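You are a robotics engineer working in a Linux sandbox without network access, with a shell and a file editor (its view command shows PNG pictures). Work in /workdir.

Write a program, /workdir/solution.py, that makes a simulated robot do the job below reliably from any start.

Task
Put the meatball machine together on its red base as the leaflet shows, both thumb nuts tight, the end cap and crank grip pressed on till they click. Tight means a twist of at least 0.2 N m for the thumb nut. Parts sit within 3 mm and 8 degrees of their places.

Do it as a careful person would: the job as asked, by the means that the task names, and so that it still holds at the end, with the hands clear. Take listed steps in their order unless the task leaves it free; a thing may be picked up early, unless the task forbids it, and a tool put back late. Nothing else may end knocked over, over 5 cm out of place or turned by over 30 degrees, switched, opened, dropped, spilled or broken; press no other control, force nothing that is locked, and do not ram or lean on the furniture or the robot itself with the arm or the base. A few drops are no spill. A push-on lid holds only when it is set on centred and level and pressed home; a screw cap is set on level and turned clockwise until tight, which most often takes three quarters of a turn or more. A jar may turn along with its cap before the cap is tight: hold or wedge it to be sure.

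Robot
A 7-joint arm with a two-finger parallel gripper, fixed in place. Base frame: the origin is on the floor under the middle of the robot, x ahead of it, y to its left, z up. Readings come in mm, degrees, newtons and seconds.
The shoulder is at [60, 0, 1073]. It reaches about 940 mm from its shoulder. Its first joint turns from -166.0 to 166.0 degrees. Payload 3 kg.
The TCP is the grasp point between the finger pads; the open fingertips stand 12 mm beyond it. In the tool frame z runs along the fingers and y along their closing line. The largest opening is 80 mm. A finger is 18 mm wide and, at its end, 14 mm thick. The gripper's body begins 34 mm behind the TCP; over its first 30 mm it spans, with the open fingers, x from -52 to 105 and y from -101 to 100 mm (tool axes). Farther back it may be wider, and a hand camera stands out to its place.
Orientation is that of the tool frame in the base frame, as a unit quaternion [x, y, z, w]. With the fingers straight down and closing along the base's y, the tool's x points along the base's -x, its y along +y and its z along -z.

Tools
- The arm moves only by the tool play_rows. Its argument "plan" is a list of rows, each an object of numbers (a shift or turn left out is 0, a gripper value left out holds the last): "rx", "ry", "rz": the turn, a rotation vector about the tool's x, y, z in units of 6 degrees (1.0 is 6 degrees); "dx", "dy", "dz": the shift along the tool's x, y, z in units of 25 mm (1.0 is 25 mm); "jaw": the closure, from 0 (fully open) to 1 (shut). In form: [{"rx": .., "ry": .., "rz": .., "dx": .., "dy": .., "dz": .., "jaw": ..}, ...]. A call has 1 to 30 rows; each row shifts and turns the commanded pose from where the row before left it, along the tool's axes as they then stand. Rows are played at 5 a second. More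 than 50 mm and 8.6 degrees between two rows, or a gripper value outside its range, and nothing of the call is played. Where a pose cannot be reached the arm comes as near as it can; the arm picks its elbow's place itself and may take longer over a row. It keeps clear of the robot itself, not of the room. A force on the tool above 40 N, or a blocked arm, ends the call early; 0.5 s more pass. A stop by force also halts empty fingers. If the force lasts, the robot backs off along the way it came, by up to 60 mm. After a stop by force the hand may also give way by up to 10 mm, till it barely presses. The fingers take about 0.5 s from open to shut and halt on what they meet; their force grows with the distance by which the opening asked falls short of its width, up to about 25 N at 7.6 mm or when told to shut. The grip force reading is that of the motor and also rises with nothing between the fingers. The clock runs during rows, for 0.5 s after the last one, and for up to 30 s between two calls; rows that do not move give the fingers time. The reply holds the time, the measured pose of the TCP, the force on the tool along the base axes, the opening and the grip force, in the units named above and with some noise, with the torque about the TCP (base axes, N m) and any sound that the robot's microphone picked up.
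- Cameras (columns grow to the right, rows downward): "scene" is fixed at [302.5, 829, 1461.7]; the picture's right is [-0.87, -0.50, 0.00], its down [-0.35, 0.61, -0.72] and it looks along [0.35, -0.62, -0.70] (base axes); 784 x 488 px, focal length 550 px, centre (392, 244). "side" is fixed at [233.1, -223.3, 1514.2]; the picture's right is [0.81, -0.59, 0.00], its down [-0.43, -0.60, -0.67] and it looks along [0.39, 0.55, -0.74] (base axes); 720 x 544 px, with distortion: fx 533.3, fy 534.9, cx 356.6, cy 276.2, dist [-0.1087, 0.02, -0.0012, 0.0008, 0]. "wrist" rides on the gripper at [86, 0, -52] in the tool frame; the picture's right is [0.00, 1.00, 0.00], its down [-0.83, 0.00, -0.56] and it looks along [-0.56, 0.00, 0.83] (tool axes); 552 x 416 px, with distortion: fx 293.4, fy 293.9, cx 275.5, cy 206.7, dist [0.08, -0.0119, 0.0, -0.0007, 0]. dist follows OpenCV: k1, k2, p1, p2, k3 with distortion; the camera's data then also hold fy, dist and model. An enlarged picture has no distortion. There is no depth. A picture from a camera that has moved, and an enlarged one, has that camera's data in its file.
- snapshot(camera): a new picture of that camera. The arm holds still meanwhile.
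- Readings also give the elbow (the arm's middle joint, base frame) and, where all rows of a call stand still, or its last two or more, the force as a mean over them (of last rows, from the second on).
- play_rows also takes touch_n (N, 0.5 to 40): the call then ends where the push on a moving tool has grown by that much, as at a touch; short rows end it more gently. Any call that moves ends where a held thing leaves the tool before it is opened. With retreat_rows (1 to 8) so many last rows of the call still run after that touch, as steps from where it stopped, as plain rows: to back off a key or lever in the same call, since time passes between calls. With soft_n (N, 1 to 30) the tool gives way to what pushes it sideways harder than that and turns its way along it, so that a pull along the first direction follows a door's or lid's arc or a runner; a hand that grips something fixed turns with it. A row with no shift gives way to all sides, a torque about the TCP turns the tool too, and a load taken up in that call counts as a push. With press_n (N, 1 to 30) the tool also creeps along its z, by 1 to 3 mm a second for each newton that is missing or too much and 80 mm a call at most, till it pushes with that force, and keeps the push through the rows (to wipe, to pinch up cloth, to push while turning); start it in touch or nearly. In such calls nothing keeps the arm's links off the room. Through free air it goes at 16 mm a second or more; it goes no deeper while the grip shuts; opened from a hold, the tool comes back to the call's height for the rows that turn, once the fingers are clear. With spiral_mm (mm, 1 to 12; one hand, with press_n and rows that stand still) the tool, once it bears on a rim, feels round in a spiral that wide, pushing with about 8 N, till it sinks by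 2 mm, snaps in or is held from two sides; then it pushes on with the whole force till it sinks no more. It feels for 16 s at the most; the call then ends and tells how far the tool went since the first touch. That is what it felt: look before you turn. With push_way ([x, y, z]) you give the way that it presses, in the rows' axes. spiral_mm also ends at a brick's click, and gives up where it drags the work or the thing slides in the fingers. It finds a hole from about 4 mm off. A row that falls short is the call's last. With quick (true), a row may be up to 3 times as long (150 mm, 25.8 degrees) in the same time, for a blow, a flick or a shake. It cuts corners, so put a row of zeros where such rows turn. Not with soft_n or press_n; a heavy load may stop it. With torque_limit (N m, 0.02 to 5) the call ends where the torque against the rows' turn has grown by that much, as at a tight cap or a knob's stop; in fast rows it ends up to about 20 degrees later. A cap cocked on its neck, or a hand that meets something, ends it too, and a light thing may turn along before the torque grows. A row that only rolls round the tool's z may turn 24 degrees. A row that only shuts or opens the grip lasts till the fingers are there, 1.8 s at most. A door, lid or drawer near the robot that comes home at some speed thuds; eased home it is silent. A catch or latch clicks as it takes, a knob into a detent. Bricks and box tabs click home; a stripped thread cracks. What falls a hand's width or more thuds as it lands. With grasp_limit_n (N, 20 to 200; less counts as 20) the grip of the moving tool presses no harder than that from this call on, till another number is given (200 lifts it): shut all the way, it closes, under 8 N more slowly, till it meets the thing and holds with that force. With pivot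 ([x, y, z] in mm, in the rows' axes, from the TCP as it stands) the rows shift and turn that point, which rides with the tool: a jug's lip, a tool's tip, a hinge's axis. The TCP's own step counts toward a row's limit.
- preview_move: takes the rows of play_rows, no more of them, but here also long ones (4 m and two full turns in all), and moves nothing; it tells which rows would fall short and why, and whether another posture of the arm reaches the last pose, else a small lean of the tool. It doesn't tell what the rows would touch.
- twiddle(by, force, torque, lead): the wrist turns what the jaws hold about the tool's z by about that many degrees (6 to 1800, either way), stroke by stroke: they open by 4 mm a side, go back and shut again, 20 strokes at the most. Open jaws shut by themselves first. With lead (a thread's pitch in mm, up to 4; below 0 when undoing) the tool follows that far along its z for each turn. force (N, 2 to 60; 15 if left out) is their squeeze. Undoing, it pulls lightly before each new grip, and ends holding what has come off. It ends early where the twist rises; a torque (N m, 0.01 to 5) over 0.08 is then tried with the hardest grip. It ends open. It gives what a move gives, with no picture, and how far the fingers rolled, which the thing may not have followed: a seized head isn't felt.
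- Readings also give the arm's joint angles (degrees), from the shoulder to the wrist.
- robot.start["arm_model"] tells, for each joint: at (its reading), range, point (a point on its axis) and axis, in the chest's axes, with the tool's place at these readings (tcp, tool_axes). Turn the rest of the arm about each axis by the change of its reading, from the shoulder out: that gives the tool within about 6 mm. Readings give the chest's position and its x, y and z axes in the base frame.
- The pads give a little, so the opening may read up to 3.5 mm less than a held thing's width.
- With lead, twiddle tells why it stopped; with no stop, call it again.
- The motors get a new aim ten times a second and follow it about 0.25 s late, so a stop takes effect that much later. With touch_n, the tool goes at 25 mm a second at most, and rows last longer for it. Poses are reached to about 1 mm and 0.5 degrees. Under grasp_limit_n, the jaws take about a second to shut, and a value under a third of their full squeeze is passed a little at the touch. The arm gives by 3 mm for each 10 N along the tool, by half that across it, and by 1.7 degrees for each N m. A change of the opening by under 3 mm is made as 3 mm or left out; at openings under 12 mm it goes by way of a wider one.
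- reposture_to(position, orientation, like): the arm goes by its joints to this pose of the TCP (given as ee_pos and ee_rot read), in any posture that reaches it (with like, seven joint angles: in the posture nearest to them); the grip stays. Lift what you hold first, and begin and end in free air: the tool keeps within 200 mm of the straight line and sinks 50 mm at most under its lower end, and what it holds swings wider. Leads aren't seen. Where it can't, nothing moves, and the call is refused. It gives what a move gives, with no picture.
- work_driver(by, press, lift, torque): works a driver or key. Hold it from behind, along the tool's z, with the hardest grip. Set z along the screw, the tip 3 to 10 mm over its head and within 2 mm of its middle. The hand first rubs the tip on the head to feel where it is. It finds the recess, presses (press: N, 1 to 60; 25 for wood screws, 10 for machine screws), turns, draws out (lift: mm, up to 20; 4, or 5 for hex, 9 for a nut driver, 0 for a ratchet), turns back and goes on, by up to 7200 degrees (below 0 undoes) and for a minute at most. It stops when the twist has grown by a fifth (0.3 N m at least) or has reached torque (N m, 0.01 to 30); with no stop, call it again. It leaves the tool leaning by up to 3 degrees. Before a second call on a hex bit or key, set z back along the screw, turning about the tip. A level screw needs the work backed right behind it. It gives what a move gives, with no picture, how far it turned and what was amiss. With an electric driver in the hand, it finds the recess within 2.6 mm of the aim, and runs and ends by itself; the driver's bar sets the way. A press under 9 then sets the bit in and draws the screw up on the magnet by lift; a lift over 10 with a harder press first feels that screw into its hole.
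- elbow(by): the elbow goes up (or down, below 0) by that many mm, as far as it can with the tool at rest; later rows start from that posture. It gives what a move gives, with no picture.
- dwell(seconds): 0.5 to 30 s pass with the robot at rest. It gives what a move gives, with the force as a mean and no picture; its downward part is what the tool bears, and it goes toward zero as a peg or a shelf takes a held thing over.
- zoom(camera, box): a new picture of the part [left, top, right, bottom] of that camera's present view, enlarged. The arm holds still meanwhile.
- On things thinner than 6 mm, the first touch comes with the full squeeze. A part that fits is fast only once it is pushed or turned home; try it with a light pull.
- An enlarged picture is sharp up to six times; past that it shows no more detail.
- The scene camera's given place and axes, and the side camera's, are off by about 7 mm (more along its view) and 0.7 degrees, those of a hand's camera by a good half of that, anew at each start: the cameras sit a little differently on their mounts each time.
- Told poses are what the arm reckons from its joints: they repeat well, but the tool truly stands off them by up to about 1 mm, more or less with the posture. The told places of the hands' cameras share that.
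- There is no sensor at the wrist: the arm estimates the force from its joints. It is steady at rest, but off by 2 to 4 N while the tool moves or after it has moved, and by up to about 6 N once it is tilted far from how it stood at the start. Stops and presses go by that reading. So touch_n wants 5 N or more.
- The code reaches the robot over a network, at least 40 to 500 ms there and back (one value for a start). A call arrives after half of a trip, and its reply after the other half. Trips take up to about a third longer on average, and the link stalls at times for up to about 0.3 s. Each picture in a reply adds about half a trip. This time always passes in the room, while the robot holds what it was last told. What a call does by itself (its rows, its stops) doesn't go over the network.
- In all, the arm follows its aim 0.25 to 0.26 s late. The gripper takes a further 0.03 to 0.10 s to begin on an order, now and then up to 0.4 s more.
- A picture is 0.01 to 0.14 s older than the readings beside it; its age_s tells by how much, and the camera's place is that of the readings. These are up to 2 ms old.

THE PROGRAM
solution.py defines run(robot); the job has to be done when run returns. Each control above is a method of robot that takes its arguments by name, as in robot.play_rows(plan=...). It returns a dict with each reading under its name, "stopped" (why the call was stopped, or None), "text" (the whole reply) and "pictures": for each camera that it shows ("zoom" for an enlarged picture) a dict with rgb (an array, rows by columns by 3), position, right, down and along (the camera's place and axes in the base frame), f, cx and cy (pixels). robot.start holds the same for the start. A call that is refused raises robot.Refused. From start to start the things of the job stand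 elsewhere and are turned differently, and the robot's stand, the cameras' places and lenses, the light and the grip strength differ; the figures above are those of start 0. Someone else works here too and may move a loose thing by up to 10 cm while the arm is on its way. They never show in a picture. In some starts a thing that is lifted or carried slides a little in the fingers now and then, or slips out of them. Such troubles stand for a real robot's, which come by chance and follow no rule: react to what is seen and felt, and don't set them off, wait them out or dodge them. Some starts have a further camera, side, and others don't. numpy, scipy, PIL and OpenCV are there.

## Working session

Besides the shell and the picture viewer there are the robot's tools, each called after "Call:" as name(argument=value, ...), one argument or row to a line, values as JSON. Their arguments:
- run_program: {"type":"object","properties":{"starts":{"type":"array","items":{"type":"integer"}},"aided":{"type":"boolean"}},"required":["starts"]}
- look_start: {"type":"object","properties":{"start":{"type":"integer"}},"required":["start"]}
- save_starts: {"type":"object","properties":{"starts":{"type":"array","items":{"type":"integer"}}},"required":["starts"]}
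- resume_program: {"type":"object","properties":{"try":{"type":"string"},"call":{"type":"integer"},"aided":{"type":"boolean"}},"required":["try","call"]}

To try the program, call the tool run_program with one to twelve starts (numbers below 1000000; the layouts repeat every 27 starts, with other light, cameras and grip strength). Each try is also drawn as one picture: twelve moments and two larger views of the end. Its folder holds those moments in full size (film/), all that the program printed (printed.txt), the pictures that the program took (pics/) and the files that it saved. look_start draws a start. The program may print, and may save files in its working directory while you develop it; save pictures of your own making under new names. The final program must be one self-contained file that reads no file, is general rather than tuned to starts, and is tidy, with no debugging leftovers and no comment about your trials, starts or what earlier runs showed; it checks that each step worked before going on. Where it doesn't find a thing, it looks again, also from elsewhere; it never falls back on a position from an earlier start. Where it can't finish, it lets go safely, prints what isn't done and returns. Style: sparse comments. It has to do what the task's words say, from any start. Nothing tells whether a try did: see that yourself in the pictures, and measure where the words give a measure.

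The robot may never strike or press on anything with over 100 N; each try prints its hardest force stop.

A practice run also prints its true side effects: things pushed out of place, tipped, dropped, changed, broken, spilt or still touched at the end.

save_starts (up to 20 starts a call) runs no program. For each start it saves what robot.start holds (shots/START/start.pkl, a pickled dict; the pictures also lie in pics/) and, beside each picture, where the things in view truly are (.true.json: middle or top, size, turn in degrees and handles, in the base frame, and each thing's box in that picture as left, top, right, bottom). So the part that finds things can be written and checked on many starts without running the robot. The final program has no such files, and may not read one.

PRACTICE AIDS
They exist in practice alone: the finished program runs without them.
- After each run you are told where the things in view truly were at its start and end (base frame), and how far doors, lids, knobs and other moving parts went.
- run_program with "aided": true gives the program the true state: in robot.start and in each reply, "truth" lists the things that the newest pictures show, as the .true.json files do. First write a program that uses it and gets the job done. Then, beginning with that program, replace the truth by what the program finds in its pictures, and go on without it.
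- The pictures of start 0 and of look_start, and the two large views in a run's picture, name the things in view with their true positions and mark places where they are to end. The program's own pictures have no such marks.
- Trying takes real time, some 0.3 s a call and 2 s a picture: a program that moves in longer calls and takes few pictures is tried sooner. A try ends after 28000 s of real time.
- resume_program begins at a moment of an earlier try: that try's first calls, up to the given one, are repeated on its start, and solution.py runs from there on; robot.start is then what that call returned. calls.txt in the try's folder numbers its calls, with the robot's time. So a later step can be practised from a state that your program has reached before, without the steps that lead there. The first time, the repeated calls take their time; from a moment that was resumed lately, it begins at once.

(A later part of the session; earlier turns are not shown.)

```bash
cd /workdir; cat dev/p6_world.py dev/p6b_plan.py
```

```text
# ---------------------------------------------------------------- what is where, and what would collide

HAND = Shape([Block((-23, -103, -112), (23, 103, -34)), Block((-32, -60, -112), (32, 60, -62)),
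              Block((-53, -18, -86), (-29, 18, -47)), Block((75, -15, -87), (107, 15, -50)),
              Block((20, -6, -100), (80, 6, -65)), Block((-25, -92, -155), (25, 106, -112)), rod(46, -265, -112)])
# Balls that cover the forearm: how far back from the wrist, how far aside, and the radius.
FOREARM = np.array([(0, -8, 54), (0, 35, 54), (0, 78, 56), (60, 82, 46), (120, 72, 44), (175, 30, 58), (230, 0, 62),
                    (300, 0, 65), (390, 0, 80)])


@functools.cache
def fingers(opening, travel=0):
    """The fingers at an opening, with the room that they pass through in closing by travel."""
    def pair(x, near, far, z0, z1):
        near, far = (opening - travel) / 2 + near, opening / 2 + far
        return Block((-x, near, z0), (x, far, z1)), Block((-x, -far, z0), (x, -near, z1))
    return Shape([*pair(9, 0, 14.6, -9, 12), *pair(10, 7, 21, -17, -9), *pair(10.5, 11, 27, -34, -17)])


def corners(shape):
    if 'corners' not in shape.cache:
        shape.cache['corners'] = np.array([c for s in shape.solids for c in itertools.product(*zip(s.lo, s.hi))])
    return shape.cache['corners']


class World:
    def __init__(self, base):
        self.base = self.board = base
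        self.poses = {}
        self.fitted = []
        self.clutter = np.zeros((0, 3))
        self.doubts = []  # places that want another look
        self.mishaps = []  # poses of the tool in which a grip has failed
        self.leeway = 2  # degrees by which the crank may stand off
        self.rim = np.concatenate([p for p, _ in BOARD.solids[0].creases(3) if p[:, 2].min() == 0])

    def crank_turn(self):
        return heading(inv(self.base) @ self.poses['crank']) if 'crank' in self.fitted else 0

    def seat(self, name):
        return self.base @ turn(EZ, self.crank_turn() * (name in SWINGING)) @ shift(STEPS[name].seat)

    def due(self):
        """The part whose turn it is; once the cap holds the crank level, that includes a crank that has swung round."""
        if 'end cap' in self.fitted and abs(self.crank_turn()) > self.leeway:
            return 'crank'
        return next((name for name in STEPS if name not in self.fitted), None)

    def is_set_on(self, name):
        """Whether a part is in its seat, or so on top of it that it can be screwed or pressed home."""
        off, middle = inv(self.seat(name)) @ self.poses[name], shape_of(name).middle
        x, y, z = apply(off, middle) - middle
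        turned = abs(wrap(heading(off), 360 / len(likenesses(kind_of(name)))))
        proud = STEPS[name].proud
        aside, tilt = (7, 10) if proud else (3.5, 7.6)
        return math.hypot(x, y) < aside and -aside - 1 < z < proud + 2.2 and max(angle(off[:3, 2], EZ), turned) < tilt

    def move_machine(self, move):
        self.base = move @ self.base
        self.poses.update({name: move @ self.poses[name] for name in self.fitted})

    def lose(self, name, point):
        self.poses.pop(name, None)
        self.doubts.append(point)

    def missing(self):
        return [name for name in STEPS if name not in self.poses]

    def before(self, name):
        """The world as it will be when this part's turn comes."""
        future = copy.copy(self)
        future.fitted = list(STEPS)[:list(STEPS).index(name)]
        future.poses = {**self.poses, **{other: self.seat(other) for other in future.fitted if other not in self.fitted}}
        return future

    def loose(self):
        return [name for name in self.poses if name not in self.fitted]

    def placed(self, names):
        return [(shape_of(name), self.poses[name]) for name in names]

    def top(self):
        return max(apply(pose, shape.hi)[2] for shape, pose in [(BASE, self.base)] + self.placed(self.fitted))

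    def things(self, skip=()):
        fixed = [(BASE, self.base), (HOLDERS, self.board)]
        return fixed + self.placed(name for name in self.poses if name not in skip)

    def cloud(self, skip=()):
        return np.concatenate([apply(pose, shape.skin()) for shape, pose in self.things(skip)]
                              + [apply(self.board, self.rim), self.clutter])

    def height(self, points):
        """How far points are above the board or, beside it, the table."""
        p = apply(inv(self.board), points)
        return p[..., 2] + 10 * np.any((p[..., :2] < BOARD.lo[:2]) | (p[..., :2] > BOARD.hi[:2]), -1)

    def has_room_for(self, shape, pose):
        """Whether a part can be there: neither sunk into anything nor afloat."""
        skin = apply(pose, shape.skin())
        rooms = [other.nearest(apply(inv(where), skin), 10) for other, where in self.things()]
        inside = sum(np.mean(other.distance(apply(inv(where), skin)) < 0) for other, where in self.things())
        return inside < 0.2 and -6 < min(*rooms, self.height(skin).min()) < 4

    def hand_room(self, cloud, tool, opening, cap):
        local = apply(inv(tool), cloud)
        for shape in (fingers(round(opening)), HAND):
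            cap = min(shape.nearest(local, cap), self.height(apply(tool, corners(shape))).min())
        return cap

    def part_room(self, cloud, shape, pose, cap):
        return min(shape.nearest(apply(inv(pose), cloud), cap), self.height(apply(pose, shape.skin())).min())

    def arm_room(self, cloud, kinematics, q):
        points, axes = kinematics.joints(kinematics.links(q))
        back = axes[4] * np.sign(axes[4] @ (points[3] - points[5]))
        balls, radii = points[5] + FOREARM[:, :2] @ (back, axes[5]), FOREARM[:, 2]
        near = within(cloud, balls.min(0) - 110, balls.max(0) + 110)
        apart = np.linalg.norm(near[:, None] - balls, axis=2).min(0, initial=110)
        return np.min(np.minimum(apart, self.height(balls)) - radii)


def kind_of(name):
    return name.rstrip('12 ')


def shape_of(name):
    return SHAPES[kind_of(name)]


def leaflet_points(base, views):
    """Points on the card that leans behind the board, found by its red drawings; if it isn't, on where it may stand."""
    spots = np.c_[np.r_[RED_DRAWINGS, RED_DRAWINGS + (-40, 35)], np.zeros(2 * len(RED_DRAWINGS))]
    reds = [cv2.GaussianBlur((tints(v.rgb)[0] > 0.3).astype(np.float32), (0, 0), v.focal[0] / 70) for v in views]
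    lean, pose = turn(EX, 60), base @ shift(0, 220, -6)
    for scale in (1, 0.1):
        places = scale * np.array(list(itertools.product(range(-300, 301, 6), range(-100, 121, 5), [0])))
        found = []
        for yaw in scale * np.arange(-30, 31, 2):
            points = apply(pose, places[:, None] + apply(turn(EZ, yaw) @ lean, spots))
            seen = np.mean([cv2.remap(red, v.project(points)[0].astype(np.float32), None, cv2.INTER_LINEAR)
                            for red, v in zip(reds, views)], 0)
            score = seen @ np.repeat((1, -1), len(RED_DRAWINGS)) / len(RED_DRAWINGS)
            found.append((score.max(), pose @ shift(places[score.argmax()]) @ turn(EZ, yaw)))
        score, pose = max(found, key=lambda f: f[0])
    pose, half = (pose, 214) if score > 0.08 else (base @ shift(0, 170, -6), 380)
    return apply(pose @ lean, list(itertools.product(np.linspace(-half, half, 100), np.r_[-4:60:4, 60:305:8], [0])))


def cloth_points(base, views):
    """Points on any heap of red cloth beside the board."""
    cell, heights = 8, np.arange(-5, 160, 10)
    grid = np.stack(np.meshgrid(np.arange(-720, 720, cell), np.arange(-260, 400, cell), heights, indexing='ij'), -1)
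    votes, against = np.zeros((2, *grid.shape[:3]))
    for view in views:
        red = cv2.morphologyEx((tints(view.rgb)[0] > 0.45).astype(np.uint8), cv2.MORPH_CLOSE, np.ones((15, 15), np.uint8))
        red = np.maximum(2 * view.masked(), red)
        uv, depth = view.project(apply(base, grid))
        seen = view.inside(uv) & (depth > 50)
        value = red[tuple(np.where(seen, uv[..., k], 0).astype(int) for k in (1, 0))]
        votes += seen & (value == 1)
        against += seen & (value == 0)
    solid = (votes > 0) & (against == 0)
    foot = solid[..., 0] & np.any(np.abs(grid[:, :, 0, :2] - BOARD.middle[:2]) > (BOARD.hi - BOARD.middle)[:2] - 20, -1)
    foot = cv2.morphologyEx(foot.astype(np.uint8), cv2.MORPH_OPEN, np.ones((5, 5), np.uint8))
    solid &= (heights < 15 + 1.3 * cell * cv2.distanceTransform(foot, cv2.DIST_L2, 3)[..., None]) & (foot[..., None] > 0)
    inner = solid & np.roll(solid, -1, 2)
    for axis, step in itertools.product((0, 1), (1, -1)):
        inner &= np.roll(solid, step, axis)
    return apply(base, grid[solid & ~inner])


# ---------------------------------------------------------------- choosing a grip

Grip = collections.namedtuple('Grip', 'cost pose width')
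Stand = collections.namedtuple('Stand', 'cost tool opening posture')
Plan = collections.namedtuple('Plan', 'cost name grip pick lift goal final')
APPROACH = 85


@functools.cache
def grips(kind):
    """Poses of the tool in a part's frame that hold it, the soundest first."""
    shape, found = SHAPES[kind], []
    for width, (x0, x1), (z0, z1), cost, at, tilts in STRIPS[kind]:
        strip = np.array(list(itertools.product(np.arange(x0, x1 + 1, 2), [0], np.arange(z0, z1 + 0.1, 0.5))))
        heights = np.arange(z1 + 5.5, z0 + 1, -max(1.5, (z1 - z0) / (3 if cost else 5)))
        for tilt, x, z in itertools.product(tilts, np.linspace(x0, x1, 1 + (x1 - x0) // 15), heights):
            for spot in [(0, 0, 2)] + [(0, 0, 7), (4, 0, 7), (-4, 0, 7)] * (abs(tilt) > 20):
                pose = shift(x, 0, z) @ DOWN @ turn(EY, tilt) @ shift(-np.array(spot))
                p = apply(inv(pose), strip)
                touch = strip[(np.abs(p[:, 0]) < 8.5) & (p[:, 2] > -8) & (p[:, 2] < 12.01), 2]
                length = np.ptp(touch) if len(touch) else 0
                if length < min(4.5, z1 - z0):
                    continue
                pose = at @ pose
                skin = apply(inv(pose), shape.skin())
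                if HAND.nearest(skin, 4) < 3 or fingers(math.ceil(width + 1.5)).nearest(skin, 1) < -0.4:
                    continue
                lever = np.linalg.norm(np.cross(apply(pose, spot) - BALANCE.get(kind, shape.middle), pose[:3, 1]))
                found.append(Grip(cost + min(abs(tilt), 90) / 40 + 8 / length + lever / 40 + 0.1 * (spot[2] > 2), pose, width))
    return sorted(found, key=lambda grip: grip.cost)


def likenesses(kind):
    """The turns about its axis after which a part can be held, and put in its place, just the same."""
    count = {'crank': 1, 'carrier plate': 2, 'bridge bar': 2}.get(kind, 24)
    return np.array([turn(EZ, 360 * i / count) for i in range(count)])


class Site:
    """A place where a part is to be taken up or set down, with the hand's best stand there for each grip."""

    def __init__(self, world, kinematics, name, pose, lift, taking, skip=()):
        self.world, self.kinematics, self.name, self.pose, self.taking = world, kinematics, name, pose, taking
        cloud = world.cloud((name, *skip))
        self.cloud = cloud[(np.linalg.norm(cloud - pose[:3, 3], axis=1) < 330) & (world.height(cloud) > 2)]
        self.own = apply(pose, shape_of(name).skin())
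        self.lift = np.outer(np.linspace(0, 1, 2 + int(np.linalg.norm(lift) / 14))[1:], lift)
        self.least = 1.2  # the room that the hand needs
        self.known = {}

    def stand(self, grip, turns):
        key = grip.pose.tobytes(), turns.tobytes()
            self.known[key] = self.reach(self.openings(self.pose @ turns @ grip.pose, grip.width))

    def path(self, tool):
        """The shifts of the hand that must be free, the farthest last."""
        return np.r_[self.lift, np.outer((12, 25, 45, APPROACH), -tool[:3, 2])] if self.taking else self.lift

    def openings(self, tools, width):
        """The tool poses that leave room for the hand, each with its cost and the opening."""
        outline = np.r_[corners(HAND), corners(fingers(round(width)))]
        tools = tools[tools[:, 2, 2] < -0.15]
        heights = self.world.height(outline @ tools[:, :3, :3].transpose(0, 2, 1) + tools[:, None, :3, 3])
        for tool in filter(self.kinematics.may_reach, tools[heights.min(1, initial=9) > 1.2]):
            points, shifts = apply(inv(tool), self.cloud), np.r_[[(0, 0, 0)], self.path(tool)] @ tool[:3, :3]

            def swept(shape, cap, points=points, shifts=shifts):
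                near = within(points, shape.lo - cap + shifts.min(0), shape.hi + cap + shifts.max(0))
                cap = shape.nearest(near, cap)
                return cap if cap < self.least else shape.nearest((near - shifts[1:, None]).reshape(-1, 3), cap)

            body = swept(HAND, 9) - 1
            for spare, loss in ((14, 0), (8, 0.5), (5, 2)) * int(body > self.least):
                opening = min(80, max(13, round(width + spare)))
                jaws = fingers(opening, opening - round(width))
                room = min(swept(jaws, body), 2 * self.world.height(apply(tool, corners(jaws))).min() - 1)
                own = apply(inv(tool), self.own), np.outer((0, 6, 12, 20, 30), -EZ)
                if room > self.least and swept(fingers(opening), 2, *own) > self.least - 0.7:
                    loss += 3 * sum(np.all(np.less(gap(tool, other), (8, 25))) for other in self.world.mishaps)
                    yield (8 - room) ** 2 / 20 + loss + (angle(tool[:3, 2], -EZ) / 55) ** 3, tool, opening
                    if room > 4:
                        break

    def reach(self, options):
        arm, best = self.kinematics, None
        for cost, tool, opening in sorted(options, key=lambda option: option[0]):
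            if best and cost >= best.cost - 0.2:
                break
            for first in arm.postures(tool):
                for q in itertools.chain([first], arm.swivels(tool, first)):
                    room = self.world.arm_room(self.cloud, arm, q)
                    far = arm.solve(shift(self.path(tool)[-1]) @ tool, q) if room > 5 else None
                    if far is not None and np.abs(far - q).max() < 50 and self.world.arm_room(self.cloud, arm, (q + far) / 2) > 5:
                        total = cost + max(arm.strain(q), arm.strain(far)) + max(0, 25 - room) / 8
                        if not best or total < best.cost:
                            best = Stand(total, tool, opening, far)
                    if room > 20:
                        break
        return best


class Planner:
    def __init__(self, world, kinematics):
        self.world, self.kinematics = world, kinematics

    def way_out(self, name, skip=()):
        """The direction in which a part can be lifted clear, or None if another lies on it."""
        skin = apply(self.world.poses[name], shape_of(name).skin())

        def free(way, things):
            counts = np.array([[np.count_nonzero(shape.distance(apply(inv(pose), skin + way * d)) < 0)
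                                for d in (0, 3, 6, 10, 14, 19, 25, 32, 40, 50)] for shape, pose in things] + [[0] * 10])
            return np.all(counts <= counts[:, :1] + 3)

        others = self.world.things((name, *skip))
        if free(EZ, others[2:]):
            return EZ
        ways = ((turn(EZ, azimuth) @ turn(EY, slope))[:3, 2] for slope in (20, 40) for azimuth in range(0, 360, 45))
        return next((way for way in ways if free(way, others)), None)

    def source(self, name, skip=()):
        way, pose = self.way_out(name, skip), self.world.poses[name]
        on_machine = np.all(np.abs(apply(inv(self.world.base), pose[:3, 3])[:2]) < BASE.hi[:2])
        rise = max(50, self.world.top() + 14 - pose[2, 3]) if on_machine else 50
        return None if way is None else Site(self.world, self.kinematics, name, pose, rise * way, True, skip)

    def target(self, name, pose, final=False):
        """The site at which a part is set down; in the machine it comes down from above the tallest thing there."""
        rise = self.world.top() + 14 - pose[2, 3] if final else 60
        return Site(self.world, self.kinematics, name, pose, rise * EZ, False)

    def plan(self, source, target, final=False, square=False):
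        """A grip with which a part can be taken from one site to another; with square it keeps its turn, up to right angles."""
        kind, best = kind_of(source.name), None
        turns = likenesses(kind)
        for grip in grips(kind):
            if best and grip.cost > best.grip.cost + 0.55 * (best.cost - best.grip.cost) - 0.1:
                break
            if final and kind == 'thumb nut' and grip.pose[2, 2] > -0.999:
                continue
            if max((site.pose @ turns @ grip.pose)[:, 2, 2].min() for site in (source, target)) > -0.15:
                continue
            for some in [turns[i::6] for i in range(6)] if square else [turns]:
                pick = source.stand(grip, some)
                place = pick and target.stand(grip, some)
                if place and (not best or grip.cost + pick.cost + place.cost < best.cost):
                    best = Plan(grip.cost + pick.cost + place.cost, source.name, grip, pick, source.lift[-1],
                                place.tool @ inv(pick.tool) @ source.pose, final)
        return best

    def hardship(self, source):
        """The cost of the easiest way to take a part up at all."""
        least = math.inf
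        for grip in grips(kind_of(source.name)) if source else ():
            if grip.cost > 0.6 * least:
                break
            stand = source.stand(grip, likenesses(kind_of(source.name)))
            least = min(least, grip.cost + stand.cost) if stand else least
        return least

    def can_take(self, source):
        return self.hardship(source) < math.inf

    def shut_in(self):
        """The loose parts that will be hard to get at when their turn comes, and how hard."""
        near = [name for name in self.world.loose() if gap(self.world.poses[name], self.world.base)[0] < 260]
        planners = {name: Planner(self.world.before(name), self.kinematics) for name in near}
        costs = {name: planner.hardship(planner.source(name)) for name, planner in planners.items()}
        return {name: cost for name, cost in costs.items() if cost > 6}

    def free_spots(self, name, avoid):
        """Places on the board with much room around them and within easy reach, the best first."""
        spots = apply(self.world.board, list(itertools.product(range(-310, 311, 20), range(-150, 81, 20), [0])))
        cloud = self.world.cloud((name,))[::7]
        cloud = np.r_[cloud[self.world.height(cloud) > 3], np.reshape(avoid, (-1, 3))]
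        room = np.array([np.min(np.linalg.norm((cloud - spot)[:, :2], axis=1) - 0.3 * self.world.height(cloud)) for spot in spots])
        cost = np.abs(np.linalg.norm((spots - self.kinematics.shoulder)[:, :2], axis=1) - 560) / 150 - np.minimum(room, 80) / 25
        chosen = []
        for spot in spots[np.argsort(cost)]:
            if len(chosen) < 4 and all(np.linalg.norm(spot - other) > 70 for other in chosen):
                chosen.append(spot)
        return chosen

    def resting_poses(self, name, now, avoid=(), as_held=False):
        """Poses in which a part can be laid aside; lying, its top points toward the robot if it may."""
        kind, shape, cloud = kind_of(name), shape_of(name), self.world.cloud((name,))
        if kind in HOMES and kind in FLAT and self.world.has_room_for(shape, self.world.board @ shift(HOMES[kind])):
            yield self.world.board @ shift(HOMES[kind])
        tilts = sorted(STANCES.get(kind, (0,)), key=lambda tilt: abs(tilt - angle(now[:3, 2], EZ)) > 70)
        spots = self.free_spots(name, avoid)
        for stance in [frame(now[:3, :3])] if as_held else [turn(EY, tilt) for tilt in tilts]:
            yaws = (0, 45, -45, 90, -90, 135, -135, 180) if stance[2, 2] < 1 or kind in FLAT else (0,)
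            for (_, yaw), (_, spot) in sorted(itertools.product(enumerate(yaws), enumerate(spots)), key=lambda p: p[0][0] + 3 * p[1][0]):
                x, y, _ = self.kinematics.shoulder - spot
                pose = turn(EZ, math.degrees(math.atan2(y, x)) + yaw) @ stance @ shift(-shape.middle)
                pose = shift(spot - apply(pose, shape.skin())[:, 2].min() * EZ) @ pose
                if shape.nearest(apply(inv(pose), cloud), 10) > 8:
                    yield pose

    def lay_aside(self, source, onward=None, avoid=()):
        """A plan to put a part down on a free spot: if possible one from which it can be taken to the site onward."""
        name, spare = source.name, None
        for pose in itertools.islice(self.resting_poses(name, source.pose, avoid), 14):
            if onward and spare and not self.plan(Site(self.world, self.kinematics, name, pose, 50 * EZ, True), onward):
                continue
            plan = self.plan(source, self.target(name, pose))
            if plan and (not onward or spare or self.plan(Site(self.world, self.kinematics, name, pose, 50 * EZ, True), onward)):
                return plan
            spare = spare or plan
        return spare

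    def next_move(self, name):
        """The plan that takes a part to its goal or, failing that, one that makes way for such a plan."""
        source, target = self.source(name), self.target(name, self.world.seat(name), True)
        if source:
            plan = kind_of(name) == 'die plate' and self.plan(source, target, True, True) or self.plan(source, target, True)
            plan = plan or self.can_take(source) and self.lay_aside(source, target)
            if plan:
                return plan
        skin = apply(self.world.poses[name], shape_of(name).skin())
        apart = {other: shape_of(other).nearest(apply(inv(self.world.poses[other]), skin), 130)
                 for other in self.world.loose() if other != name}
        near = sorted((other for other in apart if apart[other] < 130), key=apart.get)[:4]
        for some in [(other,) for other in near] + [tuple(near)] * (len(near) > 1):
            if self.can_take(self.source(name, some)):
                for other in some:
                    source = self.source(other)
                    plan = self.can_take(source) and self.lay_aside(source, avoid=skin[::20])
                    if plan:
                        return plan
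        return None
```

```bash
cd /workdir; cat dev/p0_head.py dev/p2_parts.py dev/p4a_base.py dev/p5_kin.py dev/d_log.py
```

```text
"""Puts the meatball machine together. Lengths are in mm, angles in degrees, poses are 4x4 matrices."""
import collections
import contextlib
import copy
import functools
import itertools
import math

import cv2
import numpy as np
from numpy.linalg import inv
from scipy.spatial.transform import Rotation

EX, EY, EZ = np.eye(3)


def unit(v):
    v = np.asarray(v, float)
    return v / np.maximum(np.linalg.norm(v, axis=-1, keepdims=True), 1e-12)


def frame(rot=None, at=(0, 0, 0)):
    pose = np.eye(4)
    if rot is not None:
        pose[:3, :3] = rot
    pose[:3, 3] = at
    return pose


def shift(x, y=None, z=None):
    return frame(at=x if y is None else (x, y, z))


def spin(vector):
    return frame(cv2.Rodrigues(np.asarray(vector, float))[0])


def turn(axis, degrees):
    return spin(unit(axis) * math.radians(degrees))


def apply(pose, points):
    return np.asarray(points, float) @ pose[:3, :3].T + pose[:3, 3]


def rotvec(pose):
    return Rotation.from_matrix(pose[:3, :3]).as_rotvec()


def angle(a, b):
    return math.degrees(math.acos(np.clip(unit(a) @ unit(b), -1, 1)))


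def swing(a, b):
    """The shortest turn that takes direction a to direction b."""
    axis = np.cross(a, b)
    if np.linalg.norm(axis) < 1e-9:
        axis = np.cross(a, EX if abs(a[0]) < 0.9 else EY)
    return turn(axis, angle(a, b))


def about(point, pose):
    return shift(point) @ pose @ shift(-np.asarray(point, float))


def blend(a, b, share):
    pose = a @ spin(rotvec(inv(a) @ b) * share)
    pose[:3, 3] = a[:3, 3] + (b[:3, 3] - a[:3, 3]) * share
    return pose


def gap(a, b):
    return np.linalg.norm(a[:3, 3] - b[:3, 3]), math.degrees(np.linalg.norm(rotvec(inv(a) @ b)))


def heading(pose):
    return math.degrees(math.atan2(pose[1, 0], pose[0, 0]))


def wrap(degrees, period=360):
    return (degrees + period / 2) % period - period / 2


# ---------------------------------------------------------------- the kit
# The base's frame: origin under its middle, x toward the right post, y away from the label.

POST, PIN = 66, 65
BOARD_HEIGHT = 750
DOWN = frame(np.diag([-1.0, 1, -1]))


def rod(radius, bottom, top, at=(0, 0)):
    return Lathe([(0, bottom), (radius, bottom), (radius, top), (0, top)], at)


def tube(inner, outer, bottom, top, at=(0, 0)):
    return Lathe([(inner, bottom), (outer, bottom), (outer, top), (inner, top)], at)


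def plate(half_width, middle, end):
    def hole(radius, x):
        r = radius + 1
        return Lathe([(0, -1), (r, -1), (r, 0), (radius, 1), (radius, 7), (r, 8), (r, 9), (0, 9)], (x, 0))
    return Shape([Block((-80, -half_width, 0), (80, half_width, 8))], [hole(middle, 0), hole(end, POST), hole(end, -POST)])


BASE = Shape([Block((-90, -55, 0), (90, 55, 13.5)),
              Lathe([(27, 13), (31.5, 13), (31.5, 16.5), (28.5, 16.5), (27, 15)]),
              *(Lathe([(0, 13), (9, 13), (9, 71.6), (6, 71.6), (6, 167), (5, 168), (3, 168), (3, 187.5), (2, 189), (0, 189)],
                      (x, 0)) for x in (POST, -POST))])
BOARD = Shape([Block((-360, -195, -10), (360, 125, 0))])
RED_DRAWINGS = np.array([(-161, 197), (-83, 198), (2, 197), (82, 153), (-79, 107), (82, 108), (162, 112), (31, 85), (82, 69),
                         (162, 48), (82, 23), (-160, 18), (-89, 15), (-18, 12)])
HOLDERS = Shape([tube(20.5, 24.5, 0, 18, (-230, -145)), tube(20.5, 24.5, 0, 30, (-230, -35)), rod(15, 0, 8, (-310, -145)),
                 rod(5, 0, 10, (160, -60)), Block((166, 15, 0), (174, 55, 8)), Block((216, 15, 0), (224, 55, 8)),
                 *(Block((x - 4, y - w, 0), (x + 4, y + w, 12)) for x in (-45, 45) for y, w in ((-107, 27), (-173, 14)))])

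SHAPES = {
    'catch cup': Shape([Lathe([(0, 0), (24.8, 0), (28, 34), (26.9, 34), (23.9, 2), (0, 2)])]),
    'carrier plate': plate(27, 20.6, 6.45),
    'nozzle': Shape([Lathe([(9.4, 0), (12.6, 0), (20, 10.5), (20, 16), (28, 16), (28, 32), (25.9, 32), (24.5, 30.5),
                            (24.5, 20.4), (16.9, 20.4), (16.9, 16)])]),
    'die plate': Shape([tube(18.5, 23.9, 0, 4), Lathe([(3.6, 0), (8, 0), (8, 18), (5, 18), (3.6, 16.6)]),
                        *(Block(lo, hi) for a, b in ((7, 20), (-20, -7))
                          for lo, hi in (((a, -3, 0), (b, 3, 3.9)), ((-3, a, 0), (3, b, 3.9))))]),
    'barrel': Shape([Lathe([(21.4, 0), (23, 0), (23.9, 1.7), (23.9, 50.3), (23, 52), (21.4, 52), (20.6, 51), (20.6, 1)])]),
    'feed spindle': Shape([Lathe([(0, 0), (1.4, 0), (3, 4), (3, 9.2), (6, 9.2), (6, 99), (2.9, 99), (2.9, 119), (2.1, 120),
                                  (0, 120)]), Block((-3.9, -3.9, 99), (3.9, 3.9, 109)), Flight(19.6, 12.7, 17, 2.25, 3.2, 0)]),
    'hopper': Shape([Lathe([(25.4, 0), (27.5, 0), (27.5, 11), (47, 24), (47, 31), (43.9, 31), (43.9, 24.7), (20.6, 10.4),
                            (20.6, 8.5), (24.6, 8.5), (24.6, 1)])]),
    'bridge bar': plate(14, 9, 3.45),
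    'bearing bush': Shape([Lathe([(6.4, 0), (8.7, 0), (8.7, 7), (12, 7), (12, 24), (7, 24), (6.4, 23.2)])]),
    'thumb nut': Shape([Lathe([(3.2, 0), (8, 0), (8, 4), (12.3, 4), (12.3, 14), (3.2, 14)])]),
    'crank': Shape([Block((-10.8, -10.8, 0), (10.8, 10.8, 10)), Block((10, -7.6, 0.1), (73.6, 7.6, 8.3)),
                    Lathe([(0, 8), (3.9, 8), (3.9, 33), (3, 34.2), (0, 34.2)], (PIN, 0))],
                   [Block((-4.7, -4.7, -0.2), (4.7, 4.7, 10.2))]),
    'end cap': Shape([Lathe([(4.3, 0), (9, 0), (9, 13), (6, 16), (0, 16), (0, 11), (3, 11), (3, 1.3)])]),
    'crank grip': Shape([Lathe([(5.4, 0), (10, 0), (10, 26), (11.4, 32), (10.5, 39), (6.1, 42), (0, 42), (0, 25), (4, 25),
                                (4, 1.4)], smooth=(2, 3))]),
}
SQUARE = Shape([rod(2.9, 99, 119), Block((-3.9, -3.9, 99), (3.9, 3.9, 109))])
ROUND = ('catch cup', 'nozzle', 'barrel', 'hopper', 'bearing bush', 'thumb nut', 'end cap', 'crank grip')
FLAT = ('crank', 'carrier plate', 'bridge bar')
SWINGING = ('crank', 'crank grip')
REVERSIBLE = ('barrel', 'carrier plate', 'bridge bar')
# Where the board has a holder for a part.
HOMES = {'carrier plate': (0, -107, 11.5), 'bridge bar': (0, -173, 11.5), 'feed spindle': (-230, -35, 0)}
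COLOURS = {'die plate': 'brass', 'bearing bush': 'brass', 'end cap': 'red', 'bridge bar': 'red',
           'thumb nut': 'black', 'crank grip': 'black'}
# Tilts, and rolls about the part's own axis, in which it is looked for: the usual ones, then the others.
RESTS = {
    'hopper': (((0, 8), (0,)), ((16, 24, 32, 150, 160, 170, 180), (0,))),
    'die plate': (((0, 14), (0, 30, 60)), ((28, 42, 90, 140, 155, 170), (0, 30, 60))),
    'nozzle': (((0, 12), (0,)), ((24, 36, 48, 60, 75, 90, 110, 165, 180), (0,))),
    'barrel': (((0, 12), (0,)), ((24, 78, 90, 102), (0,))),
    'catch cup': (((0, 12), (0,)), ((24, 36, 72, 84, 96, 165, 180), (0,))),
    'bearing bush': (((0,), (0,)), ((25, 70, 90, 110, 155, 180), (0,))),
    'thumb nut': (((0,), (0,)), ((25, 60, 90, 155, 180), (0,))),
    'end cap': (((0, 90), (0,)), ((25, 60, 120, 155, 180), (0,))),
    'crank grip': (((0, 86), (0,)), ((20, 68, 104, 180), (0,))),
    'crank': (((0,), (0,)), ((-20, -10, 0, 10, 20), (0, 90, 180, 270))),
    'feed spindle': (((0, 90, 100), (0, 90, 180, 270)), ((15, 80, 110), (0, 90, 180, 270))),
    'carrier plate': (((0,), (0,)), ((0, 10), (-20, 0, 20, 90))),
    'bridge bar': (((0,), (0,)), ((0, 10), (-20, 0, 20, 90))),
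}
# Tilts in which a part can be laid aside, where there is another than upright.
STANCES = {'catch cup': (0, 85), 'nozzle': (0, 67), 'barrel': (0, 90), 'feed spindle': (101,), 'bearing bush': (0, 90),
           'thumb nut': (0, 90), 'end cap': (0, 90), 'crank grip': (0, 87)}

# Where the pads can bear on a part: its width there, and the strip's range in x and z, in a frame whose y crosses it.
Strip = collections.namedtuple('Strip', 'width x z cost at tilts', defaults=(0, np.eye(4), range(-170, 181, 10)))


def endwise(length, radius):
    return Strip(length, (0, 0), (-radius, radius), 4, shift(0, 0, length / 2) @ turn(EX, 90), (0,))


STRIPS = {
    'catch cup': [Strip(55.5, (0, 0), (18, 34)), Strip(4, (0, 0), (20, 34), 3, shift(0, 26.3, 0)), endwise(34, 24)],
    'carrier plate': [Strip(8.5, (0, 0), (0, 8), 0, shift(0, 22.75, 0), range(-40, 41, 10)),
                      Strip(54, (-60, 60), (0, 8), 0, tilts=range(-40, 41, 10))],
    'nozzle': [Strip(56, (0, 0), (16, 32)), Strip(5.4, (0, 0), (21, 32), 3, shift(0, 25.3, 0))],
    'die plate': [Strip(16, (0, 0), (5, 18)), Strip(47.8, (0, 0), (0, 4))],
    'barrel': [Strip(47.8, (0, 0), (10, 51)), Strip(5.6, (0, 0), (36, 51), 3, shift(0, 21.1, 0)), endwise(52, 23)],
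    'feed spindle': [Strip(12, (0, 0), (56, 99)), Strip(6, (0, 0), (111, 119), 3), Strip(39.2, (0, 0), (20, 42), 5),
                     *(Strip(width, (0, 0), (-3, 3), 7, shift(0, 0, 32) @ turn(EX, skew))
                       for width, skew in ((47, 22), (47, -22), (51, 45), (51, -45)))],
    'hopper': [Strip(4, (0, 0), (24.5, 31), 0, shift(0, 45, 0))],
    'bridge bar': [Strip(28, (-60, 60), (0, 8), tilts=range(-40, 41, 10))],
    'bearing bush': [Strip(24, (0, 0), (7, 24)), endwise(24, 8)],
    'thumb nut': [Strip(24.6, (0, 0), (4, 14)), endwise(14, 8)],
    'crank': [*(Strip(width, x, z, 0, turn(EZ, yaw), range(-60, 61, 10))
                for yaw, sign in ((0, 1), (180, -1))
                for width, x, z in ((15, sorted((20 * sign, 50 * sign)), (0, 8)), (21.6, (-7, 8), (0, 10)))),
              *(Strip(7.8, (0, 0), (16, 33), 4, shift(PIN, 0, 0) @ turn(EZ, yaw), range(-100, 101, 20)) for yaw in range(0, 360, 45))],
    'end cap': [Strip(18, (0, 0), (0, 13)), endwise(16, 6)],
    'crank grip': [Strip(20, (0, 0), (2, 26)), Strip(22.4, (0, 0), (29, 39)), endwise(42, 6)],
}
BALANCE = {'feed spindle': (0, 0, 48), 'crank': (28, 0, 6)}

# The leaflet's steps: each part's seat on the base, the heights at which it begins to fit onto other parts,
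# and how far above its seat it stands before it is screwed or pressed home.
Step = collections.namedtuple('Step', 'seat gates proud', defaults=(0,))
STEPS = {
    'catch cup': Step((0, 0, 15.4), {'base': 17}),
    'carrier plate': Step((0, 0, 71.6), {'base': 189}),
    'nozzle': Step((0, 0, 63.7), {'carrier plate': 79.6}),
    'die plate': Step((0, 0, 84), {'nozzle': 95.6}),
    'barrel': Step((0, 0, 88.3), {'nozzle': 95.6}),
    'feed spindle': Step((0, 0, 93.3), {'barrel': 135}),
    'hopper': Step((0, 0, 131.8), {'barrel': 140}),
    'bridge bar': Step((0, 0, 167.3), {'feed spindle': 206, 'base': 189}),
    'bearing bush': Step((0, 0, 169), {'feed spindle': 213.3, 'bridge bar': 175.3}),
    'thumb nut 1': Step((POST, 0, 175.7), {'base': 189}, 6.2),
    'thumb nut 2': Step((-POST, 0, 175.7), {'base': 189}, 6.2),
    'crank': Step((0, 0, 193.3), {'feed spindle': 213.3}),
    'end cap': Step((0, 0, 203.5), {'feed spindle': 213.3}, 2),
    'crank grip': Step((PIN, 0, 200.5), {'crank': 227.5}, 3),
}

def tints(rgb):
    """How red, how brassy and how blue each pixel is."""
    r, g, b = np.moveaxis(np.log(rgb.astype(np.float32) + 6), -1, 0)
    return r - np.maximum(g, b), np.minimum(r, g) - b, b - r


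def find_base(views):
    """A rough pose of the red base, from where the pictures show it and the blue board around it."""
    cell = 5
    x, y = np.meshgrid(np.arange(-700, 1300, cell), np.arange(-1200, 1200, cell))
    grid = np.dstack([x, y, np.full(x.shape, BOARD_HEIGHT + 8)])
    red, blue = np.zeros((2, *x.shape), np.float32)
    for view in views:
        uv, depth = view.project(grid)
        redness, _, blueness = tints(cv2.remap(view.rgb, uv.astype(np.float32), None, cv2.INTER_LINEAR))
        seen = view.inside(uv) & (depth > 50)
        red += seen * (redness > 0.5)
        blue += seen * (blueness > 0.33)
    red, blue = np.sqrt(red), np.sqrt(blue)
    patch = np.dstack(np.meshgrid(*[np.arange(-430, 431, cell)] * 2, [0]))
    best = (0, None)
    for yaw in range(0, 360, 3):
        pose = turn(EZ, yaw)
        p = apply(inv(pose), patch)
        plinth, board = (np.all((p > s.lo)[..., :2] & (p < s.hi)[..., :2], -1).astype(np.float32) for s in (BASE, BOARD))
        score = (np.maximum(cv2.filter2D(red - blue, -1, plinth / plinth.sum()), 0)
                 * cv2.filter2D(blue, -1, board / board.sum()) * (grid @ pose[:3, 1] > 0))
        at = np.unravel_index(score.argmax(), score.shape)
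        if score[at] > best[0]:
            best = score[at], shift(x[at], y[at], BOARD_HEIGHT) @ pose
    return best[1] if best[0] > 0.2 else None


# ---------------------------------------------------------------- the arm's geometry

class Kinematics:
    REST = np.array([0.0, 10, 0, 110, 0, 65, -45])

    def __init__(self, start):
        model = start['arm_model']
        chest = frame(np.array(start['chest axes']).T, start['chest position'])
        self.zero = np.array(model['at'], float)
        self.low, self.high = np.array(model['range'], float).T
        self.points = apply(chest, model['point'])
        self.axes = unit(model['axis']) @ chest[:3, :3].T
        self.tool = chest @ frame(Rotation.from_matrix(np.array(model['tool_axes']).T).as_matrix(), model['tcp'])
        self.shoulder = self.points[0]
        self.refused = []  # postures that the robot wouldn't take
        cross = np.array([np.cross(np.eye(3), a) for a in self.axes])
        self.twist = np.zeros((2, 7, 4, 4))
        for k, rot in enumerate((cross, cross @ cross)):
            self.twist[k, :, :3, :3] = rot
            self.twist[k, :, :3, 3] = -np.einsum('nij,nj->ni', rot, self.points)

    def links(self, q):
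        """How far each link is moved from where it stood at the start."""
        a = np.radians(q - self.zero)[:, None, None]
        moves = np.eye(4) + np.sin(a) * self.twist[0] + (1 - np.cos(a)) * self.twist[1]
        for i in range(1, 7):
            moves[i] = moves[i - 1] @ moves[i]
        return moves

    def forward(self, q):
        return self.links(q)[6] @ self.tool

    def joints(self, moves):
        return (np.einsum('nij,nj->ni', moves[:, :3, :3], self.points) + moves[:, :3, 3],
                np.einsum('nij,nj->ni', moves[:, :3, :3], self.axes))

    def solve(self, goal, seed, relax=0.0, margin=4, rounds=40):
        """Joint angles for a tool pose, or None. With relax the spare freedom goes toward an easy posture."""
        low, high = self.low + margin, self.high - margin
        q = np.clip(seed, low, high)
        for i in range(rounds):
            moves = self.links(q)
            pose = moves[6] @ self.tool
            miss = np.r_[goal[:3, 3] - pose[:3, 3], 300 * cv2.Rodrigues(goal[:3, :3] @ pose[:3, :3].T)[0].ravel()]
            size = np.linalg.norm(miss)
            if size < 0.3 and (not relax or i > 12):
                return q
            points, axes = self.joints(moves)
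            jac = np.r_[np.cross(axes, pose[:3, 3] - points).T, 300 * axes.T] * (np.pi / 180)
            miss *= min(1, 150 / max(size, 1e-9))
            drift = np.zeros(7)
            if relax and i < 12:
                drift = relax * (self.REST - q) * (0, 0, 1, 0, 0.3, 0, 0)
                drift += 3 * relax * (np.maximum(low + 15 - q, 0) - np.maximum(q - high + 15, 0))
            for _ in range(2):
                step = drift + jac.T @ np.linalg.solve(jac @ jac.T + (0.002 + size * 0.004) * np.eye(6), miss - jac @ drift)
                stuck = ((q <= low) & (step < 0)) | ((q >= high) & (step > 0))
                if not stuck.any():
                    break
                jac, drift = jac * ~stuck, drift * ~stuck
            q = np.clip(q + step, low, high)
        return None

    def may_reach(self, goal):
        wrist = goal[:3, 3] - 207 * goal[:3, 2] - self.shoulder
        along = wrist @ goal[:3, 2]
        return math.hypot(along, math.sqrt(wrist @ wrist - along ** 2) - 88) < 716

    def postures(self, goal):
        """Elbow-up postures that reach a tool pose, the easiest first."""
        if not self.may_reach(goal):
            return []
        wrist, found = goal[:3, 3] - 207 * goal[:3, 2] - self.shoulder, []
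        for roll in (0, 110, -110):
            seed = self.REST.copy()
            seed[0], seed[4] = math.degrees(math.atan2(wrist[1], wrist[0])), roll
            pose = self.forward(seed)
            spare = heading(inv(pose) @ swing(goal[:3, 2], pose[:3, 2]) @ goal)
            seed[6] += wrap(spare * np.sign(self.axes[6] @ self.tool[:3, 2]))
            q = self.solve(goal, seed, relax=0.6)
            if q is not None and abs(q[2]) < 75 and not any(np.abs(q - p).max() < 25 for p in found):
                found.append(q)
                if self.strain(q) < 1:
                    break
        return sorted(found, key=self.strain)

    def swivels(self, goal, q):
        """Other postures for the same tool pose, with the elbow ever farther to either side."""
        ends = {1: q, -1: q}
        for _, side in itertools.product(range(5), ends):
            if ends[side] is not None:
                ends[side] = self.solve(goal, ends[side] + (0, 0, 22 * side, 0, 0, 0, 0))
                if ends[side] is not None:
                    yield ends[side]

    def strain(self, q):
        near = np.maximum(0, 1 - np.minimum(q - self.low, self.high - q) / 25)
        stretched, refused = max(0, 1 - (q[3] - 25) / 25), sum(np.abs(q - other)[:5].max() < 20 for other in self.refused)
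        return (q[2] / 60) ** 2 + (q[4] / 120) ** 2 + 3 * (np.sum(near ** 2) + stretched ** 2) + 5 * refused



# ======== development wrapper
import pickle, time, os, traceback, glob
np.set_printoptions(precision=1, suppress=True, linewidth=200)
class Dev: n = 0; calls = 0; job = None; t0 = time.time(); truth = {}; pend = []; logf = None; quiet = False
def log(*a):
    Dev.logf = Dev.logf or open('log.txt', 'w')
    print('[%d %.0fs/%.0f]' % (Dev.calls, Dev.job.arm.reading['t'], time.time() - Dev.t0), *a, file=Dev.logf, flush=True)
def rel(T):
    T = inv(Dev.job.world.base) @ T
    return '(%.1f %.1f %.1f | %.1f %.1f yaw %.0f)' % (*T[:3, 3], *np.degrees(np.arcsin(np.clip(T[:2, 2], -1, 1))), heading(T))
def vs_truth(name, T):
    ts = [t for t in Dev.truth.get(kind_of(name), [])]
    if not ts: return ''
    m = apply(T, shape_of(name).middle); t = min(ts, key=lambda t: np.linalg.norm(m - t['centre']))
    return 'err %s tilt %s' % (Dev.job.world.base[:3, :3].T @ (m - t['centre']), t['tilt'])
def flush():
    job = Dev.job
    for v, meta in Dev.pend:
        w = job.world
        items = [(shape_of(n), T) for n, T in w.poses.items()] + [(BASE, w.base)]
        held = [(shape_of(job.arm.held[0]), meta['tool'] @ job.arm.held[1])] if job.arm.held else []
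        bl, v.blockers = v.blockers, v.blockers[:1]
        S = 2; im = cv2.resize(v.rgb, None, fx=S, fy=S, interpolation=cv2.INTER_CUBIC)
        for k, (sh, T) in enumerate(items + held):
            if v.inside(v.project(apply(T, sh.skin()[::30]))[0]).any():
                for u in v.outline(sh, T, 1.5, [x for j, x in enumerate(items + held) if j != k])[1]:
                    cv2.circle(im, tuple(np.round((u * S + .5) * 4).astype(int).tolist()), 4, (0, 255, 0) if k < len(items) else (255, 0, 255), -1, cv2.LINE_AA, 2)
        v.blockers = bl
        cv2.imwrite('v%03d.jpg' % meta['n'], cv2.resize(im, None, fx=1 / S, fy=1 / S, interpolation=cv2.INTER_AREA)[..., ::-1], [1, 88])
        meta.update(poses=dict(w.poses), fitted=list(w.fitted), base=w.base, board=w.board, held=job.arm.held, fix=job.arm.mount.fix)
        pickle.dump(meta, open('v%03d.pkl' % meta['n'], 'wb'))
    Dev.pend = []
_call, _picture = Arm.call, Arm.picture
def call(self, control, **a):
    if control != 'zoom' and Dev.job.world is not None: flush()
    try: r = _call(self, control, **a)
    except Refusal as e: log('    REFUSED', e); raise
    except Trouble: Dev.calls += 1; log('   ', control, 'DROP', self.reading['stopped'], rel(self.pose)); raise
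    Dev.calls += 1
    if r.get('truth'):
        for k in {t['name'] for t in r['truth']}: Dev.truth[k] = [t for t in r['truth'] if t['name'] == k]
    extra = {k: v for k, v in r.items() if k not in Dev.keys and not k.startswith(('joints allow', 'mean force', 'stops so far', 'stopped in row')) and 'times;' not in k}
    if control == 'reposture_to': extra['dq'] = np.abs(self.q - a['like']).max().round(1); extra['q'] = self.q.round()
    if control != 'zoom':
        opts = {k: v for k, v in a.items() if k not in ('plan', 'position', 'orientation', 'like')}
        log('   ', control, len(a.get('plan', ())), opts, rel(self.pose) if Dev.job.world else '', 'F', np.array(r.get('ft_force', ())), 'Tz', r.get('ft_torque', (0,) * 3)[2], 'w', r.get('width'), (r['stopped'] or '').replace('the force on the tool changed by as much as was asked', 'TOUCH').split('; the commanded')[0], extra or '')
    if 0: log('      TEXT', ' / '.join(l for l in r['text'].split('\n') if not l.startswith(('ee_', 'joint', 'elbow', 'chest', 'ft_force', 't:'))))
    return r
def picture(self, points, tiles=1):
    v = _picture(self, points, tiles); Dev.n += 1
    Dev.pend.append((v, dict(n=Dev.n, tag='', png=cv2.imencode('.png', v.rgb)[1], told=v.told, focal=v.focal, centre=v.centre, tool=self.pose, width=self.width, q=self.q, truth=dict(Dev.truth))))
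    log('    picture v%03d' % Dev.n, 'f %.0f' % v.focal[0])
    return v
Arm.call, Arm.picture = call, picture
def wrap_(cls, name, before=None, after=None):
    f = getattr(cls, name)
    def g(self, *a, **k):
        if before: before(self, *a, **k)
        try: r = f(self, *a, **k)
        except Trouble as t:
            log('  TROUBLE in', name, t); raise
        except Exception:
            if name in ('advance', 'recover'): log('CRASH', traceback.format_exc())
            raise
        if after: after(self, r, *a, **k)
        return r
    setattr(cls, name, g)
def save_state(job, name):
    w = job.world
    pickle.dump(dict(t=job.arm.reading['t'], base=w.base, board=w.board, poses=w.poses, fitted=w.fitted, clutter=w.clutter, fix=job.arm.mount.fix, doubts=w.doubts, mishaps=w.mishaps,
                     aim=job.arm.aim, shut_in=job.shut_in, start=Dev.start), open('state%04d.pkl' % Dev.calls, 'wb'))
    log('ADVANCE', name, 'grip force', job.arm.reading['grasp_force'])
wrap_(Job, 'advance', save_state)
wrap_(Job, 'recover', lambda j: log('RECOVER'))
wrap_(Job, 'take', lambda j, p: log('  TAKE', p.name, 'final' if p.final else 'aside', 'cost %.1f w %.1f open %d tau %.0f' % (p.cost, p.grip.width, p.pick.opening, angle(p.grip.pose[:3, 2], -EZ)), rel(j.world.poses[p.name]), 'q', p.pick.posture.round()),
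      lambda j, r, p: r or log('  NOT TAKEN'))
wrap_(Job, 'grasp', after=lambda j, r, *a: log('  grasped w %.1f force %.1f' % (j.arm.width, j.arm.reading['grasp_force'])))
def where(n):
    T = Dev.job.world.poses.get(n)
    return 'LOST' if T is None else rel(T) + ' ' + vs_truth(n, T)
def qs():
    q, Dev.q = Dev.q, []
    return ' '.join('%.0f' % (100 * v) for v in q[-12:])
wrap_(Scout, 'resting', lambda *a: qs(), lambda s, r, name, *a: log('  resting', qs(), where(name)))
_quality, _support = quality, support
def quality(*a):
    Dev.q.append(_quality(*a)); return Dev.q[-1]
def support(*a):
    Dev.s.append(_support(*a)); return Dev.s[-1]
Dev.q, Dev.s = [], []
def pre_hold(j, *a): Dev.hold = j.arm.held[1]; Dev.q = []
def post_hold(j, r, *a):
    d = j.arm.held[1] @ inv(Dev.hold); m = shape_of(j.arm.held[0]).middle
    log('  hold q', qs(), 'moved', apply(j.arm.held[1], m) - apply(Dev.hold, m), 'rot', np.degrees(rotvec(d)), rel(j.arm.carried), vs_truth(j.arm.held[0], j.arm.carried))
wrap_(Job, 'check_hold', pre_hold, post_hold)
def pre_sight(s, v): Dev.s = []; Dev.b = s.world.base
wrap_(Scout, 'sight_machine', pre_sight, lambda s, r, v: log('  sight', r, ' '.join('%.2f/%.0f' % x for x in Dev.s[:4]), 'moved', (inv(Dev.b) @ s.world.base)[:3, 3], 'total', (inv(s.world.board) @ s.world.base)[:3, 3], '%.1f' % heading(inv(s.world.board) @ s.world.base)))
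wrap_(Scout, 'sight_crank', after=lambda s, r, v: 'crank' in s.world.fitted and log('  crank', r, where('crank'), [(t['yaw'], t['tilt']) for t in Dev.truth.get('crank', [])]))
wrap_(Job, 'gates', after=lambda j, r, *a: log('  gates', *[rel(g) for g in r]))
wrap_(Job, 'lower', after=lambda j, r, *a: log('  LOWER short %.1f' % (j.arm.carried[2, 3] - r[2, 3]), rel(j.arm.carried)))
wrap_(Job, 'ease_in', after=lambda j, r, *a: log('  EASED', rel(j.arm.carried)))
wrap_(Job, 'bring', after=lambda j, r, *a: log('  brought, open %d' % r[1], rel(j.arm.pose), 'q', j.arm.q.round()))
wrap_(Job, 'square_up', after=lambda j, r: log('  SQUARED', rel(j.world.poses['feed spindle'])))
wrap_(Scout, 'inspect', lambda *a: qs(), lambda s, r, n: log('  INSPECT', n, 'up %.1f' % r, 'q', qs(), where(n), [(t['centre'], t['yaw']) for t in Dev.truth.get(kind_of(n), [])]))
wrap_(Scout, 'look_near', lambda s, p: log('LOOK NEAR', apply(inv(s.world.base), p), 'missing', s.world.missing()) or setattr(Dev, 'miss', s.world.missing()),
      lambda s, r, p: log('  looked', [(n, where(n)) for n in Dev.miss], 'missing', s.world.missing()))
wrap_(Scout, 'set_up', after=lambda s, r, st: log('SET UP', s.world.base[:3, 3], heading(s.world.base), 'missing', s.world.missing()))
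def resumed(scout, pictures):
    job, S = Dev.job, Dev.S
    job.arm.aim = S['aim']; job.arm.mount.fix = S['fix']
    w = job.arm.world = World(S.get('board', S['base'])); w.base, w.poses, w.fitted, w.clutter = S['base'], S['poses'], S['fitted'], S['clutter']
    w.doubts, w.mishaps = S.get('doubts', []), S.get('mishaps', [])
    def ortho(T): return frame(Rotation.from_matrix(T[:3, :3]).as_matrix(), T[:3, 3])
    w.base = ortho(w.base); w.poses = {n: ortho(T) for n, T in w.poses.items()}
    Planner.shut_in = lambda p: S['shut_in']
def run(robot):
    Dev.keys = set(robot.start) | {'stopped', 'text', 'pictures', 'truth'}
    Dev.start = dict(robot.start)
    try:
        if robot.start['t'] > 0:
            files = sorted(glob.glob('/workdir/runs/*/state*.pkl'), key=os.path.getmtime, reverse=True)
            f, S = next((f, S) for f in files for S in [pickle.load(open(f, 'rb'))] if abs(S['t'] - robot.start['t']) < 1.5 and np.linalg.norm(S['aim'][:3, 3] - robot.start['ee_pos']) < 3)
            now, robot.start, Dev.start, Dev.S = robot.start, S['start'], S['start'], S
            Dev.keys |= set(S['start'])
            job = Dev.job = Job(robot); job.arm.reading = {**S['start'], **now}
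            Dev.calls = int(f[-8:-4]); log('RESUMED', f); Scout.set_up = resumed
        else:
            job = Dev.job = Job(robot)
        job.run()
    except Exception:
        log(traceback.format_exc()); print(traceback.format_exc()[-600:])
    flush(); print('fitted', len(Dev.job.world.fitted), 'robot %.0f s, real %.0f s' % (Dev.job.arm.reading['t'], time.time() - Dev.t0))
```

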